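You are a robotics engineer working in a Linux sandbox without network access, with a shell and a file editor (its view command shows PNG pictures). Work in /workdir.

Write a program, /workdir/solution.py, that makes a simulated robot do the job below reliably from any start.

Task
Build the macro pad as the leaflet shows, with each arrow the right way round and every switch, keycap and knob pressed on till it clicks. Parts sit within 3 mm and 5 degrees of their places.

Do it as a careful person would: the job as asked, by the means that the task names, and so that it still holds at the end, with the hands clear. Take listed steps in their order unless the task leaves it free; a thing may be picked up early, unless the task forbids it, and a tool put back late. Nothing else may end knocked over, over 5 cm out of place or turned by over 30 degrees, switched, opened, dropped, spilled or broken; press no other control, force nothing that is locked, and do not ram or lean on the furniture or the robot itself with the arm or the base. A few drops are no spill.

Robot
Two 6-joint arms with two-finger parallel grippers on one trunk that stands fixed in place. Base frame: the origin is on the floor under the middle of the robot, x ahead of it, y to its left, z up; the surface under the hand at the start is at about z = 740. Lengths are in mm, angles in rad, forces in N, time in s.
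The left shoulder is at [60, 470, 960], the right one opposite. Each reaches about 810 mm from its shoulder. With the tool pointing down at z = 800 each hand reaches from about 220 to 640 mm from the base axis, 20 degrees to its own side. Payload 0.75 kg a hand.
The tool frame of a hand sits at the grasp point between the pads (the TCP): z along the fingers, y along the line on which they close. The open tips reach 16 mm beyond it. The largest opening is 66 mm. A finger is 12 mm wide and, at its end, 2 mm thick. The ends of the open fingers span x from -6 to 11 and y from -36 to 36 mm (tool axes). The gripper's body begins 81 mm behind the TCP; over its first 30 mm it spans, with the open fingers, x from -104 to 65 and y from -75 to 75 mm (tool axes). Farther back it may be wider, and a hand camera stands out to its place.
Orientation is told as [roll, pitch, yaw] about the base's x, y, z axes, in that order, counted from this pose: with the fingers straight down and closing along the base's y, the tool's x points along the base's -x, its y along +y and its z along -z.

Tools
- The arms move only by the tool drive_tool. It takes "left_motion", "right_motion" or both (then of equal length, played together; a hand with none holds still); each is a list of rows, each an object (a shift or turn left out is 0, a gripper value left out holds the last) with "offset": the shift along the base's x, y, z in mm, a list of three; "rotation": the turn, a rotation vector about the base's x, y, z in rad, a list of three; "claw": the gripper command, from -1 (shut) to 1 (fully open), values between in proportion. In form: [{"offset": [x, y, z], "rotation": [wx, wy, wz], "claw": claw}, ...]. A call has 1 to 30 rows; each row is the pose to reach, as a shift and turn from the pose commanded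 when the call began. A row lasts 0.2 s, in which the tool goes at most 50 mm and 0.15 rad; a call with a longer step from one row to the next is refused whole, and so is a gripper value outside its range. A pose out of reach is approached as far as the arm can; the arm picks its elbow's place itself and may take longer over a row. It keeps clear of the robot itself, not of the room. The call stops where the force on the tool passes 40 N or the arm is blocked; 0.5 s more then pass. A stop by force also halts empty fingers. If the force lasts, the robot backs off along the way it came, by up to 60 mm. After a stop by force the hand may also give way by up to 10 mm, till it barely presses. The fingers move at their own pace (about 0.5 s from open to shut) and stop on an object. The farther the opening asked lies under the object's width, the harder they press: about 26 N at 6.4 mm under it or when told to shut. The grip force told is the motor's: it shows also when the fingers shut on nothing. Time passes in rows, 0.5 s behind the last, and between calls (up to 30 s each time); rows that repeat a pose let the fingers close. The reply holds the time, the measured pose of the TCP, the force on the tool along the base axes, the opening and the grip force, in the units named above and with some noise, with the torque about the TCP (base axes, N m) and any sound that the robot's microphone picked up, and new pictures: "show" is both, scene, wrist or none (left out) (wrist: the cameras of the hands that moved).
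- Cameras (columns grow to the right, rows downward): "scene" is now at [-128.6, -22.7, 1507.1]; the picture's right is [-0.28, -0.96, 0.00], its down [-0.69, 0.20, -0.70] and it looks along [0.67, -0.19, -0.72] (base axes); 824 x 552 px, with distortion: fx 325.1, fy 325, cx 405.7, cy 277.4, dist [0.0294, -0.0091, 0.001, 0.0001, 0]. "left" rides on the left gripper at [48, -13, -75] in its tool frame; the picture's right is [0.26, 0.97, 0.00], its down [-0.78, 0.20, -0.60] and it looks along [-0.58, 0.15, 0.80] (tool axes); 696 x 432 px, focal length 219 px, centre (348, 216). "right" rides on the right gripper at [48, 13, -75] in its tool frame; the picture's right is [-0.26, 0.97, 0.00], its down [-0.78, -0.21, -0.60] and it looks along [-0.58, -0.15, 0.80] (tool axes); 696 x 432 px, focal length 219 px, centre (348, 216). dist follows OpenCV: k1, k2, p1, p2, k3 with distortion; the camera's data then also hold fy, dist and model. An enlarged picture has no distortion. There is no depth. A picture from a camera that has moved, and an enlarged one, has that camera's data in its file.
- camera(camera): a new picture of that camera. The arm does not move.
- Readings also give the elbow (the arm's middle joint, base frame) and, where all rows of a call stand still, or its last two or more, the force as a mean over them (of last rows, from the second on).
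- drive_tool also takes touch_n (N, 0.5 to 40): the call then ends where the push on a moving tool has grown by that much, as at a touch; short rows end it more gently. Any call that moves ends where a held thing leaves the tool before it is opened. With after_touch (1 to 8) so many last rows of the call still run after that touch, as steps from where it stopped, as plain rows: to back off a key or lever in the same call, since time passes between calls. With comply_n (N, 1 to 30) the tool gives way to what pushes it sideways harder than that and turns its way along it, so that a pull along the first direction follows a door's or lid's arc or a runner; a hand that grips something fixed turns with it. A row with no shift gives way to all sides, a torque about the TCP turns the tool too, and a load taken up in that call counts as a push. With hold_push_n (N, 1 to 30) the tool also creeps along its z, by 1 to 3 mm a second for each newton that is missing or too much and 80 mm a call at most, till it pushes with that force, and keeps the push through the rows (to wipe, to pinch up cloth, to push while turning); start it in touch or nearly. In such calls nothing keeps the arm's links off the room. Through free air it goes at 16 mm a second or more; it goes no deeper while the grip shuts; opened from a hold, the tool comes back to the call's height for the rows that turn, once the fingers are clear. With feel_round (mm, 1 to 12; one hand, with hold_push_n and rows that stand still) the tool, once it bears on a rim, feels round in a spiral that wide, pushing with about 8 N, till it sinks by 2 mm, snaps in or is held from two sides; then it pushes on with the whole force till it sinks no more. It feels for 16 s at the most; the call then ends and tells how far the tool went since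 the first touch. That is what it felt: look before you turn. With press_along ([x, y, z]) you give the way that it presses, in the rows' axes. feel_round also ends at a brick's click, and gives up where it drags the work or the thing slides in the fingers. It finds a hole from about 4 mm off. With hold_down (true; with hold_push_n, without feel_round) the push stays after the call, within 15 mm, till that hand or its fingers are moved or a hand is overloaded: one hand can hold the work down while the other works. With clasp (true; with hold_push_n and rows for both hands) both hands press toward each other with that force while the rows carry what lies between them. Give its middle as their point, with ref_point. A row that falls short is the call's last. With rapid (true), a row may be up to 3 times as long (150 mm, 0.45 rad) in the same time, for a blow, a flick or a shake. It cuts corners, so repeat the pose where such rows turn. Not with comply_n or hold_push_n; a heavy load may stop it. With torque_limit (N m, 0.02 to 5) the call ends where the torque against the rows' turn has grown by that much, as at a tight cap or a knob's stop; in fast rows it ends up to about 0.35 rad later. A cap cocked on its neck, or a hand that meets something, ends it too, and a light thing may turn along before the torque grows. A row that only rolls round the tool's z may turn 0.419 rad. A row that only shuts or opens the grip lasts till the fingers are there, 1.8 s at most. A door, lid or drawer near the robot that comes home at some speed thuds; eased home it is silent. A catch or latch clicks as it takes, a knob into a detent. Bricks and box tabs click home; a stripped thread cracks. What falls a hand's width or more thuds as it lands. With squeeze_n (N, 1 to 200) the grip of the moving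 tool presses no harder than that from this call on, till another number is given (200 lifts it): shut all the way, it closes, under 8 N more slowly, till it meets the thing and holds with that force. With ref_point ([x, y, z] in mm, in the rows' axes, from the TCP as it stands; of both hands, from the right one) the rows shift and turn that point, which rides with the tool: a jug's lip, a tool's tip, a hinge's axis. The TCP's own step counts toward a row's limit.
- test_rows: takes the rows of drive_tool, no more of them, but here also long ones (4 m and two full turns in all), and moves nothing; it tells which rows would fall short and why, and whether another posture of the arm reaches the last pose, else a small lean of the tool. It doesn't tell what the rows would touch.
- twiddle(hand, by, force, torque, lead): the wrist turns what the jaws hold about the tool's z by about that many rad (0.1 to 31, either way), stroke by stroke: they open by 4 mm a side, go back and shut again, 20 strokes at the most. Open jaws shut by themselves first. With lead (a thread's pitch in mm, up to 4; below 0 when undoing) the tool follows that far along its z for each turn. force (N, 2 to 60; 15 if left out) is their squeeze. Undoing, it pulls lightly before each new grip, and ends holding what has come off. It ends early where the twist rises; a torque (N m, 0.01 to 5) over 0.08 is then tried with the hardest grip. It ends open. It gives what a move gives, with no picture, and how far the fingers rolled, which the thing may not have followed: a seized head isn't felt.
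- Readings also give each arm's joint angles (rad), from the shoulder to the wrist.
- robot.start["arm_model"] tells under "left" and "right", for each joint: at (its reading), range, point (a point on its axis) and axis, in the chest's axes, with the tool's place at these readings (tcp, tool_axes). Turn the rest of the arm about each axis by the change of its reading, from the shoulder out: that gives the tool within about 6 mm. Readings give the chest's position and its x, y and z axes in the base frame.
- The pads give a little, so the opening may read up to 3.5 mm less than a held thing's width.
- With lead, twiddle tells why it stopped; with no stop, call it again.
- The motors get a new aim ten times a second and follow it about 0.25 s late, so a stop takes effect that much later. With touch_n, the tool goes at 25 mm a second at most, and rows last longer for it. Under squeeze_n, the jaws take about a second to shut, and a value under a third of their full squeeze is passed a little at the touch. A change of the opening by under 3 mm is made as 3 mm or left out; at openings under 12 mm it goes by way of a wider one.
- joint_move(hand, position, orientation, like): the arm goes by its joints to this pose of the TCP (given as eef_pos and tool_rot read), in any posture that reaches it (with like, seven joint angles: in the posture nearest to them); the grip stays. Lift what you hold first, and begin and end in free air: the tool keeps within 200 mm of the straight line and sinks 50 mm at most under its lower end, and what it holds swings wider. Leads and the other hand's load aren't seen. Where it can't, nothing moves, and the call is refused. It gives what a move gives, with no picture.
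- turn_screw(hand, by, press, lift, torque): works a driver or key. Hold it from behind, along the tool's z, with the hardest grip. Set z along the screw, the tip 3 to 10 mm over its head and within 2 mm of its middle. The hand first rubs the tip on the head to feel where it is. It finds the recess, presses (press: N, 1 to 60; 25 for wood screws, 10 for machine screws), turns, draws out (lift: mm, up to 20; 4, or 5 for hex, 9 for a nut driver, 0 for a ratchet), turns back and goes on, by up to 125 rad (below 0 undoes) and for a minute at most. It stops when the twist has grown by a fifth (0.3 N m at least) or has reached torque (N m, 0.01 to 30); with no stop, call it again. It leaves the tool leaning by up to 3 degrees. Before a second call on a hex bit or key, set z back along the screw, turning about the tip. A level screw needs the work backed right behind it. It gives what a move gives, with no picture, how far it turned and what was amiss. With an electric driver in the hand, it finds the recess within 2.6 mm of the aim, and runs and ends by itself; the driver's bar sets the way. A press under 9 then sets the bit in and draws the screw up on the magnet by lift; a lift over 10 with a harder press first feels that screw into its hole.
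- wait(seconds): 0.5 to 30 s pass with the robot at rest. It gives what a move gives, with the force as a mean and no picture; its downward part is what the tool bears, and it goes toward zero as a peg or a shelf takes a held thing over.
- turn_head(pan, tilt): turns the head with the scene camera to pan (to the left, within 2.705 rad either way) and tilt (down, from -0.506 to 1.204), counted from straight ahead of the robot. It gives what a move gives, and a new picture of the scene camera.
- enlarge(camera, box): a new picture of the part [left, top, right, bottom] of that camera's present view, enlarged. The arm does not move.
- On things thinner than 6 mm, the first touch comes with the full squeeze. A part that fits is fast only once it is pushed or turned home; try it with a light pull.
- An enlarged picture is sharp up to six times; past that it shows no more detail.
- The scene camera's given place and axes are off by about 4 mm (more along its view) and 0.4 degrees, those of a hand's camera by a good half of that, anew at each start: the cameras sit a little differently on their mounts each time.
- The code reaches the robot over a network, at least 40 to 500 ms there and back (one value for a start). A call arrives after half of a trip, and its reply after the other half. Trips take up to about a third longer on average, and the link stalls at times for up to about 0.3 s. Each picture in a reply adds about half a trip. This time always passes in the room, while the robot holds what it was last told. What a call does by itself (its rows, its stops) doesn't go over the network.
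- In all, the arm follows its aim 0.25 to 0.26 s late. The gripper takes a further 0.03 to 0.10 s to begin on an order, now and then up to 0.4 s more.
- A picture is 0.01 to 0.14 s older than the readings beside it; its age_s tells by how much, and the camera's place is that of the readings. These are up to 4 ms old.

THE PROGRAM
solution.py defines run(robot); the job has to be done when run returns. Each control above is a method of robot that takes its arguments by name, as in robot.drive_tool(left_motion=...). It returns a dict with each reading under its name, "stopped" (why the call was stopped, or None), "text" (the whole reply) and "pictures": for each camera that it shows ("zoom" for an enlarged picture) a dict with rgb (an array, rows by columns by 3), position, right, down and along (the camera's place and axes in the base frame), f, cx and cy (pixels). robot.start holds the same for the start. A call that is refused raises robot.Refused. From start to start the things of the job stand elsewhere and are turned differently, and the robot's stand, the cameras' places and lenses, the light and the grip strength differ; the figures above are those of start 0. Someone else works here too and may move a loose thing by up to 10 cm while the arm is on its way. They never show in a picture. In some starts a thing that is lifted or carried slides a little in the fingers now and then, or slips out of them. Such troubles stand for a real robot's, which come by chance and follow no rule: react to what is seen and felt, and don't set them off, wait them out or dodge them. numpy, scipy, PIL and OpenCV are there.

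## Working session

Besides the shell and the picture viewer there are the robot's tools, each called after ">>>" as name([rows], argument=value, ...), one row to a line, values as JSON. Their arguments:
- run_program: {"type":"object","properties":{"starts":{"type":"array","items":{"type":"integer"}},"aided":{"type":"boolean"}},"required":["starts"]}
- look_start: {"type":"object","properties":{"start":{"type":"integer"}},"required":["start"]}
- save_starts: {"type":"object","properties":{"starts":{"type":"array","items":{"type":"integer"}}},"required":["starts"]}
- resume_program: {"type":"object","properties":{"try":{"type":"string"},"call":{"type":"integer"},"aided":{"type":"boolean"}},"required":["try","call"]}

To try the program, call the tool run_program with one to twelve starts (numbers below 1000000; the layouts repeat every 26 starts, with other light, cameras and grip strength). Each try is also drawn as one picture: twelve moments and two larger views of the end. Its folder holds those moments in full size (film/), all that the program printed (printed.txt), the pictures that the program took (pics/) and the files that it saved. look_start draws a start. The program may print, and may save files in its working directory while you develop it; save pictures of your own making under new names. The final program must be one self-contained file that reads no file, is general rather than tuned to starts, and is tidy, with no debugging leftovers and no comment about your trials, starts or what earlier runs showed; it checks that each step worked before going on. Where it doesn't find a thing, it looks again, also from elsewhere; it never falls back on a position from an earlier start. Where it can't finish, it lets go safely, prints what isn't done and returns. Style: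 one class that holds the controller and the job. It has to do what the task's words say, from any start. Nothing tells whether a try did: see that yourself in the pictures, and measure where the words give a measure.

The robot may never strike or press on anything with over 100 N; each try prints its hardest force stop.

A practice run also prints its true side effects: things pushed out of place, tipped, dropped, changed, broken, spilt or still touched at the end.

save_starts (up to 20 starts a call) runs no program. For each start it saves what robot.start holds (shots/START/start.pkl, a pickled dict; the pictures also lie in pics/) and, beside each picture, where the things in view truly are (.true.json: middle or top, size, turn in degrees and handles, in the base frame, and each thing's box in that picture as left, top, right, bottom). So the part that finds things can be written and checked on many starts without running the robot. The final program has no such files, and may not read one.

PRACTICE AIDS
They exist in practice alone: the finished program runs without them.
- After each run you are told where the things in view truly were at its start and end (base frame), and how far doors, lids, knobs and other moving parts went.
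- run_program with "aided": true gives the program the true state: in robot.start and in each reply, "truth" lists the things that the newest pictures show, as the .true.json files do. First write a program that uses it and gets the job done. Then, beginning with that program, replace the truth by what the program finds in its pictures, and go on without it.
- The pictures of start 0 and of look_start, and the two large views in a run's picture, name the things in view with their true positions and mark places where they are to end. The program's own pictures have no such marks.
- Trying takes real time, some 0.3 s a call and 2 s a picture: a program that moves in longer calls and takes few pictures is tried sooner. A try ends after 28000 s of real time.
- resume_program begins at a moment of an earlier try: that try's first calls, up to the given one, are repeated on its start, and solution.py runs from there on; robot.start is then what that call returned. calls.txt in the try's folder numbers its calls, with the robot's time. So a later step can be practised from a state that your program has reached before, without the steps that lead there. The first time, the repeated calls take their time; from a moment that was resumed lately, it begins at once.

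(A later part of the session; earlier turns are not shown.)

View /workdir/tmp/a.png

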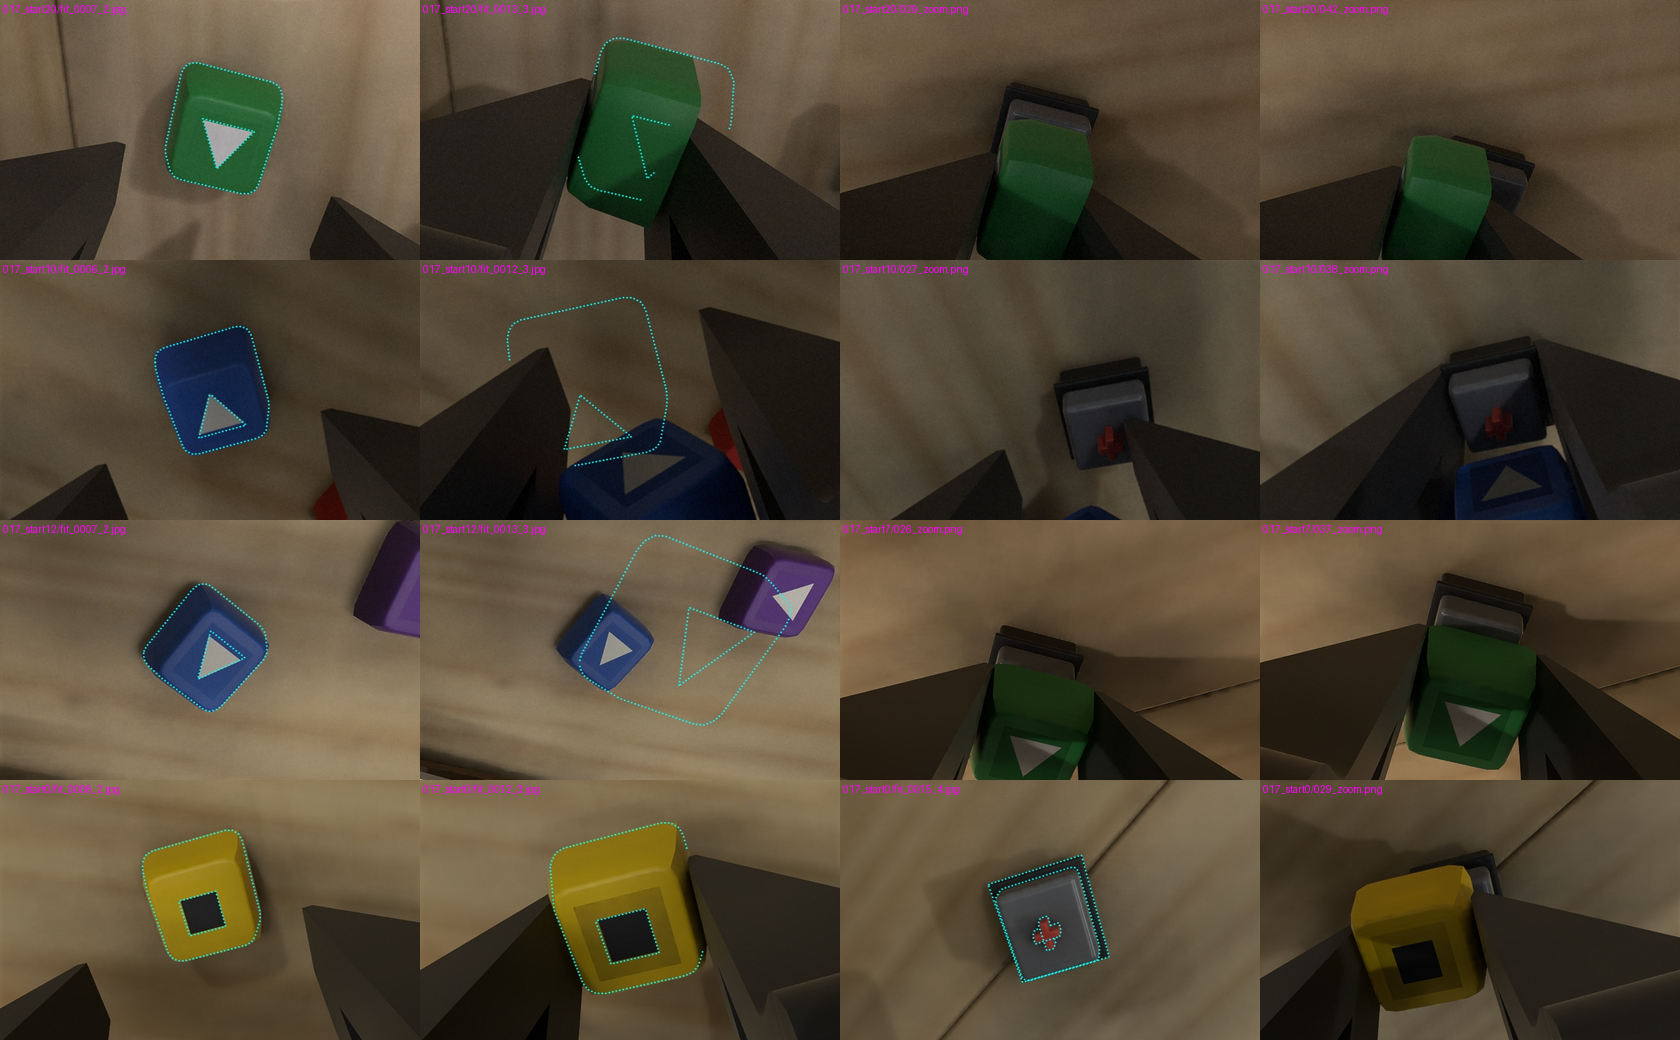

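```bash
cd /workdir && ls && wc -l src/*.py xp.py e*.py && cat mk.sh
```

```text
__pycache__
base.py
dev.py
e1.py
e2.py
e3.py
e4.py
e5.py
e6.py
e7.py
e8.py
lay.py
mk.sh
mont.py
pics
runs
shots
solution.py
src
start0
tmp
xp.py
   83 src/a_geom.py
  138 src/b_shapes.py
  228 src/c_fit.py
   62 src/d_arm.py
  215 src/f_core.py
   55 xp.py
   24 e1.py
   27 e2.py
   25 e3.py
   56 e4.py
   37 e5.py
   34 e6.py
   46 e7.py
   46 e8.py
 1076 total
#!/bin/bash
# mk.sh experiment.py [checkpoint file]
cd /workdir
cat src/[a-z]_*.py xp.py > solution.py
if [ -n "$2" ]; then echo "BLOB='$(base64 -w0 $2)'" >> solution.py; fi
cat $1 >> solution.py
python3 -m py_compile solution.py
```

```bash
cd /workdir && cat src/a_geom.py src/b_shapes.py src/c_fit.py src/d_arm.py
```

```text
"""Builds the macro pad of the leaflet: board, plate, six switches, six keycaps, two knobs.

Lengths are in mm, angles in rad. A pose is a 4 x 4 matrix. A part's frame has its origin in the middle of its
underside, x to the leaflet's right, y to the leaflet's back and z up.
"""
import itertools
from types import SimpleNamespace as Record

import cv2
import numpy as np
from scipy.spatial import ConvexHull
from scipy.spatial.transform import Rotation

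TABLE = 740.0
UP = np.array([0.0, 0.0, 1.0])
DOWNWARD = np.diag([-1.0, 1.0, -1.0, 1.0])


# ---------------------------------------------------------------- poses

def pose(place=(0, 0, 0), turn=(0, 0, 0)):
    matrix = np.eye(4)
    matrix[:3, :3] = cv2.Rodrigues(np.asarray(turn, float))[0]
    matrix[:3, 3] = place
    return matrix


def flat(x, y, z, yaw=0.0):
    return pose((x, y, z), (0, 0, yaw))


def inverse(matrix):
    result = np.eye(4)
    result[:3, :3] = matrix[:3, :3].T
    result[:3, 3] = -matrix[:3, :3].T @ matrix[:3, 3]
    return result


def apply(matrix, points):
    return np.asarray(points, float) @ matrix[:3, :3].T + matrix[:3, 3]


def turn_of(matrix):
    return Rotation.from_matrix(matrix[:3, :3]).as_rotvec()


def yaw_of(matrix):
    return np.arctan2(matrix[1, 0] - matrix[0, 1], matrix[0, 0] + matrix[1, 1])


def tilt_of(matrix):
    return np.arccos(np.clip(matrix[2, 2], -1, 1))


def gap(start, end):
    """Shift and turn, along the base axes, that lead from one pose to another."""
    return np.r_[end[:3, 3] - start[:3, 3], turn_of(end[:3, :3] @ start[:3, :3].T)]


def moved(matrix, step):
    """The pose after a shift and a turn about its own origin, both along the base axes."""
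    result = pose(turn=step[3:] if len(step) > 3 else (0, 0, 0)) @ matrix
    result[:3, 3] = matrix[:3, 3] + step[:3]
    return result


def raised(matrix, height):
    return moved(matrix, height * UP)


def lever(offset):
    """Turns a small shift and turn of one point of a body into those of another point, this far away."""
    result = np.eye(6)
    result[:3, 3:] = np.cross(offset, np.eye(3))
    return result


def wrap(angle, period=2 * np.pi):
    return (angle + period / 2) % period - period / 2


def norm(vectors):
    return np.linalg.norm(vectors, axis=-1)


# ---------------------------------------------------------------- shapes of the parts and the fingers

CAP_TINTS = {"red": (1.45, 0.0), "orange": (0.7, -1.0), "yellow": (0.17, -1.6),
             "green": (-0.75, -0.62), "blue": (-0.9, 0.6), "purple": (0.6, 0.95)}
CUE_WEIGHTS = {"white": (0, 0.3, 0.7), "dark": (-0.4, -0.4, -0.2), "light": (0.3, 0.3, 0.4), "stem": (1.4, -0.7, -0.7),
               "navy": (-1, 0, 1), "board": (-1, 1, 0), "stripe": (0.7, 0, 0.3), "gold": (0.5, 0.5, -1)}
CUES = ["any", *CUE_WEIGHTS, *CAP_TINTS]

CAP_MARKS = {"red": "dot", "orange": np.pi / 2, "yellow": "square", "green": np.pi, "blue": -np.pi / 2, "purple": 0.0}
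KEY_SPOTS = [(x, y) for y in (13.5, -13.5) for x in (-46.0, -21.0, 4.0)]
KNOB_SPOTS = {"gold": (40.0, 13.5), "silver": (40.0, -13.5)}
CASE_FLOOR, CASE_RIM = 11.9, 20.6
FINGERTIP = 16.0


def rectangle(width, depth, z, x=0.0, y=0.0):
    return np.array([[x + sx * width / 2, y + sy * depth / 2, z] for sx, sy in ((-1, -1), (1, -1), (1, 1), (-1, 1))])


def block(width, depth, bottom, top, x=0.0, y=0.0):
    return np.r_[rectangle(width, depth, bottom, x, y), rectangle(width, depth, top, x, y)]


def circle(radius, z, x=0.0, y=0.0, count=32):
    angles = np.arange(count) * 2 * np.pi / count
    return np.c_[x + radius * np.cos(angles), y + radius * np.sin(angles), np.full(count, z)]


def rounded(width, radius, z):
    angles = np.arange(4)[:, None] * np.pi / 2 + np.linspace(0, np.pi / 2, 4)
    middles = (width / 2 - radius) * np.array([[1, 1], [-1, 1], [-1, -1], [1, -1]])
    rim = middles[:, None] + radius * np.stack([np.cos(angles), np.sin(angles)], -1)
    return np.c_[rim.reshape(-1, 2), np.full(16, z)]


def planes_of(corners, margin=-0.12):
    planes = np.unique(ConvexHull(corners).equations.round(4), axis=0)
    return planes - [0, 0, 0, margin]


def make_shape(solids=(), outlines=(), loops=(), strokes=()):
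    """Solids screen what is behind them; outlines of convex bodies, closed loops and open strokes are the edges."""
    corners, lines, hulls = [], [], []
    for kind, items in (("outline", outlines), ("loop", loops), ("stroke", strokes)):
        for points, cue in items:
            members = np.arange(len(points)) + len(corners)
            corners.extend(points)
            if kind == "outline":
                hulls.append((members, CUES.index(cue)))
            else:
                pairs = list(zip(members, np.roll(members, -1)))
                lines.extend((a, b, CUES.index(cue)) for a, b in (pairs if kind == "loop" else pairs[:-1]))
    return Record(corners=np.array(corners, float), lines=np.array(lines, int).reshape(-1, 3), outlines=hulls,
                  solids=[planes_of(points) for points in solids])


def plate_shape():
    body = block(124, 56, 0, 5)
    holes = [rectangle(14.5, 14.5, 5, *spot) for spot in KEY_SPOTS]
    holes += [rectangle(14, 14, 5, *spot) for spot in KNOB_SPOTS.values()]
    return make_shape([body], [], [(body[4:], "white")] + [(hole[::-1], "white") for hole in holes])


def board_shape():
    body = block(124, 56, 0, 2)
    cans = [block(12, 12, 2, 7, *spot) for spot in KNOB_SPOTS.values()]
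    shafts = [np.r_[circle(3, 2, *spot, 12), circle(3, 18.6, *spot, 12)] for spot in KNOB_SPOTS.values()]
    return make_shape([body] + cans + shafts, [(body, "board")] + [(shaft, "any") for shaft in shafts],
                      [(rectangle(14, 14, 2, *spot), "stripe") for spot in KEY_SPOTS]
                      + [(can[4:], "any") for can in cans] + [(shaft[12:], "any") for shaft in shafts])


def case_shape():
    long, wide, x, y, bevel, notch = 69.3, 35.3, 62.3, 28.3, 2.0, 15.0
    floor, rim, low = CASE_FLOOR, CASE_RIM, CASE_RIM - bevel
    bar = block(59.4, 4.5, 0, floor, 0, -wide - 2.25)
    solids = [block(2 * long, 2 * wide, 0, floor), bar]
    lines = []
    strokes = [([[notch, wide, floor], [-notch, wide, floor]], "navy"),
               ([[-notch, -wide, floor], [notch, -wide, floor]], "navy")]
    for sx in (1, -1):
        end = ((long, floor), (long, rim), (x + bevel, rim), (x, low), (x, floor))
        side = ((wide, floor), (wide, rim), (y + bevel, rim), (y, low), (y, floor))
        solids.append(np.array([[sx * a, b, z] for b in (-wide, wide) for a, z in end]))
        lines += [[[sx * a, -b, z], [sx * a, b, z]] for (a, z), (b, _) in zip(end[1:], side[1:])]
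        strokes.append((sx * np.array([[long, -wide, 0], [long, wide, 0], [-long, wide, 0]]), "dark"))
        for sy in (1, -1):
            solids.append(np.array([[sx * a, sy * b, z] for a in (notch, long) for b, z in side]))
            lines += [[[sx * notch, sy * b, z] for b, z in side], [[sx * long, sy * wide, z] for z in (0, rim)]]
            lines += [[[sx * notch, sy * b, z], [sx * a, sy * b, z]]
                      for a, b, z in ((long, wide, rim), (x, y, low), (x, y, floor))]
    return make_shape(solids, [(bar, "gold")], [], strokes + [(line, "any") for line in lines])


def switch_shape():
    foot = np.r_[rounded(14, 0.5, 0), rounded(14, 0.5, 5)]
    flange = block(15.6, 15.6, 5, 6)
    housing = np.r_[rounded(13.5, 1, 6), rounded(13.5, 1, 10.5), rounded(12.9, 0.7, 11.2), rounded(11.5, 0.05, 11.5)]
    stem = [block(4, 1.2, 11.5, 15.4), block(1.2, 4, 11.5, 15.4)]
    return make_shape([foot, flange, housing] + stem,
                      [(foot, "dark"), (flange, "dark"), (housing, "any")] + [(bar, "stem") for bar in stem])


def cap_shape(colour):
    top, mark = 11.2, CAP_MARKS[colour]
    body = np.r_[rounded(18, 2.4, 0), rounded(18, 2.4, 2), rounded(15.8, 2.4, top - 0.9), rounded(14, 1.5, top)]
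    if mark == "dot":
        loop = (circle(3.3, top), "white")
    elif mark == "square":
        loop = (rectangle(6.4, 6.4, top), "dark")
    else:
        loop = (apply(flat(0, 0, top, mark), [[4, 0, 0], [-4, 4.4, 0], [-4, -4.4, 0]]), "white")
    return make_shape([body], [(body, colour)], [loop])


def knob_shape():
    body = np.r_[circle(9.5, 0), circle(9.5, 14.9), circle(9.3, 15.4), circle(8.8, 15.6)]
    return make_shape([body], [(body, "any")], [(body[-32:], "any")])


def finger_points(points, side, opening):
    """Points of a finger, given as x, depth behind its tip's gripping edge and z, in the tool frame."""
    return np.asarray(points, float) * [1, side, 1] + [0, side * opening / 2, 0]


def fingertips_shape(opening):
    rim = [[-8.4, 2.0, -4], [-1.4, 0, 16], [8.5, 0, 16], [8.5, 1.4, 16], [12.7, 10.1, -4]]
    return make_shape(strokes=[(finger_points(rim, side, opening), "any") for side in (1, -1)])


def finger_solids(opening, margin):
    wedge = [[x, depth, z] for z, xs, depths in ((16, (-1.4, 8.5), (0, 1.4)), (-39, (-20.6, 20), (5.5, 24)))
             for x in xs for depth in depths]
    root = [[x, depth, z] for x, z in ((-24, -39), (20, -39), (27, -45), (28, -54), (20, -90), (-18, -90))
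            for depth in (6.2, 27)]
    return [planes_of(finger_points(part, side, opening), margin) for side in (1, -1) for part in (wedge, root)]


# ---------------------------------------------------------------- pictures and edge fitting

def view_of(picture):
    frame = np.eye(4)
    frame[:3, :3] = Rotation.from_matrix(np.c_[picture["right"], picture["down"], picture["along"]]).as_matrix()
    frame[:3, 3] = picture["position"]
    return Record(rgb=np.asarray(picture["rgb"]), frame=frame, f=float(picture["f"]),
                  middle=np.array([picture["cx"], picture["cy"]]) - 0.5, cues={}, screens=[])


def project(view, points):
    local = (np.asarray(points, float) - view.frame[:3, 3]) @ view.frame[:3, :3]
    return view.f * local[..., :2] / np.maximum(local[..., 2:], 1.0) + view.middle


def rays(view, pixels):
    pixels = np.asarray(pixels, float)
    return np.concatenate([(pixels - view.middle) / view.f, np.ones_like(pixels[..., :1])], -1) @ view.frame[:3, :3].T


def on_level(view, pixels, height):
    ray = rays(view, pixels)
    return view.frame[:3, 3] + ray * ((height - view.frame[2, 3]) / np.minimum(ray[..., 2:], -1e-3))


def inside(view, pixels, margin=0):
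    rows, columns = view.rgb.shape[:2]
    return np.all((pixels >= margin) & (pixels <= [columns - 1 - margin, rows - 1 - margin]), axis=-1)


def hidden(points, eye, solids):
    """Which points are screened from the eye by one of the convex solids (given by their planes)."""
    result = np.zeros(len(points), bool)
    for planes in solids:
        start = points @ planes[:, :3].T + planes[:, 3]
        slope = (planes[:, :3] @ eye + planes[:, 3]) - start
        cross = -start / np.where(np.abs(slope) < 1e-9, 1e-9, slope)
        enter = np.where(slope < 0, cross, 0).max(1)
        leave = np.where(slope >= 0, cross, 1).min(1)
        result |= np.maximum(enter, 0) < leave
    return result


def placed(solids, frame):
    back = inverse(frame)
    return [planes @ back for planes in solids]


def edge_points(view, shape, frame, spacing):
    """Visible points on a shape's edges, about `spacing` pixels apart; an edge's cue is higher on its left."""
    world = apply(frame, shape.corners)
    pixels = project(view, world)
    chains = [(shape.lines[:, :2], shape.lines[:, 2])] if len(shape.lines) else []
    for members, cue in shape.outlines:
        ring = members[cv2.convexHull(pixels[members].astype(np.float32), clockwise=True, returnPoints=False)[:, 0]]
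        chains.append((np.c_[ring, np.roll(ring, -1)], np.full(len(ring), cue)))
    ends, cues = (np.concatenate(column) for column in zip(*chains))
    along = pixels[ends[:, 1]] - pixels[ends[:, 0]]
    length = np.minimum(norm(along), 2000)
    total = np.cumsum(length)
    marks = np.arange(spacing / 2, total[-1], spacing)
    which = np.searchsorted(total, marks)
    share = 1 - (total[which] - marks) / length[which]
    ends, cues, along = ends[which], cues[which], along[which]
    local = shape.corners[ends[:, 0]] * (1 - share[:, None]) + shape.corners[ends[:, 1]] * share[:, None]
    world = apply(frame, local)
    eye = view.frame[:3, 3]
    keep = inside(view, project(view, world), 3) & ((world - eye) @ view.frame[:3, 2] > 20)
    keep[keep] = ~hidden(local[keep], apply(inverse(frame), eye), shape.solids)
    keep[keep] = ~hidden(world[keep], eye, view.screens)
    normal = np.c_[along[:, 1], -along[:, 0]] / norm(along)[:, None]
    return Record(local=local[keep], normal=normal[keep], cues=cues[keep], ends=ends[keep], share=share[keep])


def cue_image(view, cue, blur):
    """The picture as one cue sees it, in logarithmic units so that the light's strength drops out."""
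    name = "any" if CUES[cue] == "any" else CUES[cue]
    if (name, blur) not in view.cues:
        smooth = cv2.GaussianBlur(view.rgb.astype(np.float32), (0, 0), blur)
        view.cues[name, blur] = cue_value(name, np.log(smooth + 14))
    return view.cues[name, blur]


def cue_value(name, logs):
    if name == "any":
        return logs
    if name in CAP_TINTS:
        tint = np.stack([logs[..., 0] - logs[..., 1], logs[..., 2] - logs[..., 1]], -1)
        return -np.minimum(norm(tint - np.float32(CAP_TINTS[name])), 0.9)
    return logs @ np.float32(CUE_WEIGHTS[name])


def responses(view, pixels, normal, cues, offsets, blur):
    """Edge strength at the given offsets along each point's normal."""
    result = np.zeros((len(pixels), len(offsets)), np.float32)
    tangent = np.c_[-normal[:, 1], normal[:, 0]]
    half = max(1.0, blur)
    for cue in np.unique(cues):
        group = cues == cue
        image = cue_image(view, cue, blur)

        def profile(shift):
            line = pixels[group, None] + (offsets + shift)[None, :, None] * normal[group, None]
            spots = [(line + side * tangent[group, None]).astype(np.float32) for side in (-1.5 * half, 0, 1.5 * half)]
            return sum(cv2.remap(image, spot, None, cv2.INTER_LINEAR, borderMode=cv2.BORDER_REPLICATE)
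                       for spot in spots) / 3

        if CUES[cue] == "stripe":
            wide = 1.5 * half + 1
            result[group] = profile(0) - np.maximum(profile(wide), profile(-wide))
        elif CUES[cue] == "any":
            result[group] = 0.6 * norm(profile(half) - profile(-half))
        else:
            result[group] = profile(half) - profile(-half)
    return result


def find_edges(view, shape, frame, reach, spacing):
    """For each visible edge point, the four best edges of the picture within `reach` pixels along its normal."""
    points = edge_points(view, shape, frame, spacing)
    points.pixels = project(view, apply(frame, points.local))
    blur = 0.8 if reach < 7 else 1.5
    step = blur / 1.6
    offsets = step * np.arange(-int(reach / step) - 1, int(reach / step) + 2)
    strength = responses(view, points.pixels, points.normal, points.cues, offsets, blur)
    before, here, after = strength[:, :-2], strength[:, 1:-1], strength[:, 2:]
    peaks = np.where((here >= before) & (here > after) & (here > 0.02), here, 0)
    fine = offsets[1:-1] + step * 0.5 * (after - before) / np.maximum(2 * here - before - after, 1e-6)
    best = np.argsort(-peaks, axis=1)[:, :4]
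    peaks = np.take_along_axis(peaks, best, 1)
    points.offsets = np.where(peaks > 0, np.take_along_axis(fine, best, 1), 99.0)
    points.merit = peaks / (peaks + 0.08) * np.sqrt(peaks / np.maximum(peaks[:, :1], 1e-6))
    return points


def match(view, points, frame, width):
    """Distance of each point to the edge that suits it best, and a weight that fades with that distance."""
    shift = np.sum((project(view, apply(frame, points.local)) - points.pixels) * points.normal, 1)
    misses = points.offsets - shift[:, None]
    weights = points.merit / (1 + (misses / width) ** 2) ** 2
    best = np.argmax(weights, 1)[:, None]
    return np.take_along_axis(misses, best, 1)[:, 0], np.take_along_axis(weights, best, 1)[:, 0]


def pixel_slopes(view, points, frame):
    """How each point moves along its normal with a shift and a turn of the frame."""
    world = apply(frame, points.local)
    local = (world - view.frame[:3, 3]) @ view.frame[:3, :3]
    depth = local[:, 2:]
    slope = np.c_[points.normal, -np.sum(points.normal * local[:, :2] / depth, 1)] * view.f / depth
    slope = slope @ view.frame[:3, :3].T
    return np.c_[slope, np.cross(world - frame[:3, 3], slope)]


def fit(views, shape, start, spread, reaches=(12, 6, 3), prior=None):
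    """Refines a pose on the edges in some views. `spread` is the prior's covariance, or its six deviations."""
    spread = np.asarray(spread, float)
    stiffness = np.linalg.inv(spread) if spread.ndim == 2 else np.diag(spread ** -2.0)
    prior = start if prior is None else prior
    frame, system = start, stiffness
    for reach in reaches:
        found = [find_edges(view, shape, frame, reach, 4.0) for view in views]
        for width in np.geomspace(reach / 2, max(reach / 5, 0.9), 5):
            system, pull = stiffness.copy(), stiffness @ gap(frame, prior)
            for view, points in zip(views, found):
                miss, weight = match(view, points, frame, width)
                slopes = pixel_slopes(view, points, frame)
                weighted = slopes.T * (weight / (4 + 2 * width ** 2))
                system += weighted @ slopes
                pull += weighted @ miss
            frame = moved(frame, np.linalg.solve(system, pull))
    weights = np.concatenate([match(view, points, frame, 2.0)[1] for view, points in zip(views, found)])
    return Record(frame=frame, score=float(weights.mean()) if len(weights) > 12 else 0.0, count=len(weights),
                  firmness=system - stiffness, pull=stiffness @ gap(prior, frame))


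def search(view, shape, starts, reach, coarse=3, keep=3):
    """Slides the edges of each starting pose over the picture; gives the best few poses, shifted sideways."""
    small = shrunk(view, coarse)
    span = int(reach / coarse) + 1
    size = 2 * span + 1
    results = []
    for start in starts:
        points = edge_points(small, shape, start, 3.0)
        if len(points.cues) < 12:
            continue
        pixels = np.rint(project(small, apply(start, points.local))).astype(int)
        sectors = np.rint(np.arctan2(points.normal[:, 1], points.normal[:, 0]) * 8 / np.pi).astype(int) % 16
        votes = np.zeros((size, size), np.float32)
        for (column, row), cue, sector in zip(pixels, points.cues, sectors):
            votes += edge_map(small, cue, sector, span)[row:row + size, column:column + size]
        _, top, _, spot = cv2.minMaxLoc(votes)
        depth = (start[:3, 3] - view.frame[:3, 3]) @ view.frame[:3, 2]
        shift = view.frame[:3, :2] @ (np.array(spot) - span) * depth / small.f
        results.append((top / (len(pixels) + 10), moved(start, shift)))
    return [frame for _, frame in sorted(results, key=lambda result: -result[0])[:keep]]


def shrunk(view, factor):
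    if ("shrunk", factor) not in view.cues:
        rgb = cv2.resize(view.rgb, None, fx=1 / factor, fy=1 / factor, interpolation=cv2.INTER_AREA)
        view.cues["shrunk", factor] = Record(rgb=rgb, frame=view.frame, f=view.f / factor, cues={},
                                             middle=(view.middle + 0.5) / factor - 0.5)
    small = view.cues["shrunk", factor]
    small.screens = view.screens
    return small


def edge_map(view, cue, sector, border):
    """How well each pixel suits an edge of this cue whose normal points into one of 16 sectors."""
    key = ("map", cue, sector, border)
    if key not in view.cues:
        image = cue_image(view, cue, 0.7)
        right, down = np.cos(sector * np.pi / 8), np.sin(sector * np.pi / 8)
        slope_right, slope_down = (cv2.Sobel(image, cv2.CV_32F, *order) / 4 for order in ((1, 0), (0, 1)))
        across, along = right * slope_right + down * slope_down, right * slope_down - down * slope_right
        if CUES[cue] == "any":
            strength = 0.6 * (norm(across) - norm(along))
        elif CUES[cue] == "stripe":
            strength = 2 * (image - cv2.GaussianBlur(image, (0, 0), 2))
        else:
            strength = across - np.abs(along)
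        strength = np.maximum(strength, 0)
        merit = cv2.GaussianBlur(cv2.dilate(strength / (strength + 0.15), np.ones((2, 2))), (0, 0), 0.7)
        view.cues[key] = np.pad(merit.astype(np.float32), border)
    return view.cues[key]


# ---------------------------------------------------------------- the arms' kinematics

def arm_of(model, chest):
    """The six joints of an arm in the base frame, with the tool's pose at the model's joint angles."""
    used = [index for index, (low, high) in enumerate(model["range"]) if high > low]
    points, axes = apply(chest, model["point"])[used], np.array(model["axis"])[used] @ chest[:3, :3].T
    tool = np.eye(4)
    tool[:3, :3] = Rotation.from_matrix(np.array(model["tool_axes"]).T).as_matrix()
    tool[:3, 3] = model["tcp"]
    tool = chest @ tool
    links = norm(np.diff([points[1], points[2], points[4], tool[:3, 3]], axis=0))
    arm = Record(points=points, axes=axes / norm(axes)[:, None], tool=tool, shoulder=points[1], links=links,
                 at=np.array(model["at"])[used], limits=np.array(model["range"])[used])
    arm.zero = arm.at[:5] - bends(arm, tool)
    return arm


def chain(arm, angles):
    """The tool's pose at these joint angles, and its shift and turn per radian of each joint."""
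    frame, points, axes = np.eye(4), [], []
    for point, axis, angle in zip(arm.points, arm.axes, angles - arm.at):
        points.append(apply(frame, point))
        axes.append(frame[:3, :3] @ axis)
        turn = pose(turn=axis * angle)
        turn[:3, 3] = point - turn[:3, :3] @ point
        frame = frame @ turn
    tool = frame @ arm.tool
    return tool, np.c_[np.cross(axes, tool[:3, 3] - points), axes].T


def wrist_of(arm, tool):
    """The wrist's middle as seen from the shoulder."""
    return tool[:3, 3] - arm.links[2] * tool[:3, 2] - arm.shoulder


def bends(arm, tool):
    """The first five joint angles, up to constants, from the triangle of shoulder, elbow and wrist."""
    upper, lower, _ = arm.links
    wrist = wrist_of(arm, tool)
    span = min(norm(wrist), upper + lower - 1)
    bearing, slope = np.arctan2(wrist[1], wrist[0]), np.arcsin(wrist[2] / norm(wrist))
    rise = slope + np.arccos((upper ** 2 + span ** 2 - lower ** 2) / (2 * upper * span))
    fall = slope - np.arccos((lower ** 2 + span ** 2 - upper ** 2) / (2 * lower * span))
    ahead, left, up = tool[:3, 2] @ (flat(0, 0, 0, bearing) @ pose(turn=(0, -fall, 0)))[:3, :3]
    side = np.sign(arm.axes[0, 2])
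    return np.array([side * bearing, -rise, rise - fall, side * np.arctan2(left, -up), np.arccos(np.clip(ahead, -1, 1))])


def solve(arm, tool):
    """The joint angles for a pose of the tool, with the elbow up."""
    angles = np.r_[bends(arm, tool) + arm.zero, 0.0]
    reached, slopes = chain(arm, angles)
    angles[5] = gap(reached, tool)[3:] @ slopes[3:, 5]
    scale = np.array([1, 1, 1, 200, 200, 200.0])
    for _ in range(2):
        reached, slopes = chain(arm, angles)
        slopes = slopes * scale[:, None]
        step = np.linalg.solve(slopes.T @ slopes + 4 * np.eye(6), slopes.T @ (gap(reached, tool) * scale))
        angles = angles + np.clip(step, -0.02, 0.02)
    return angles
```

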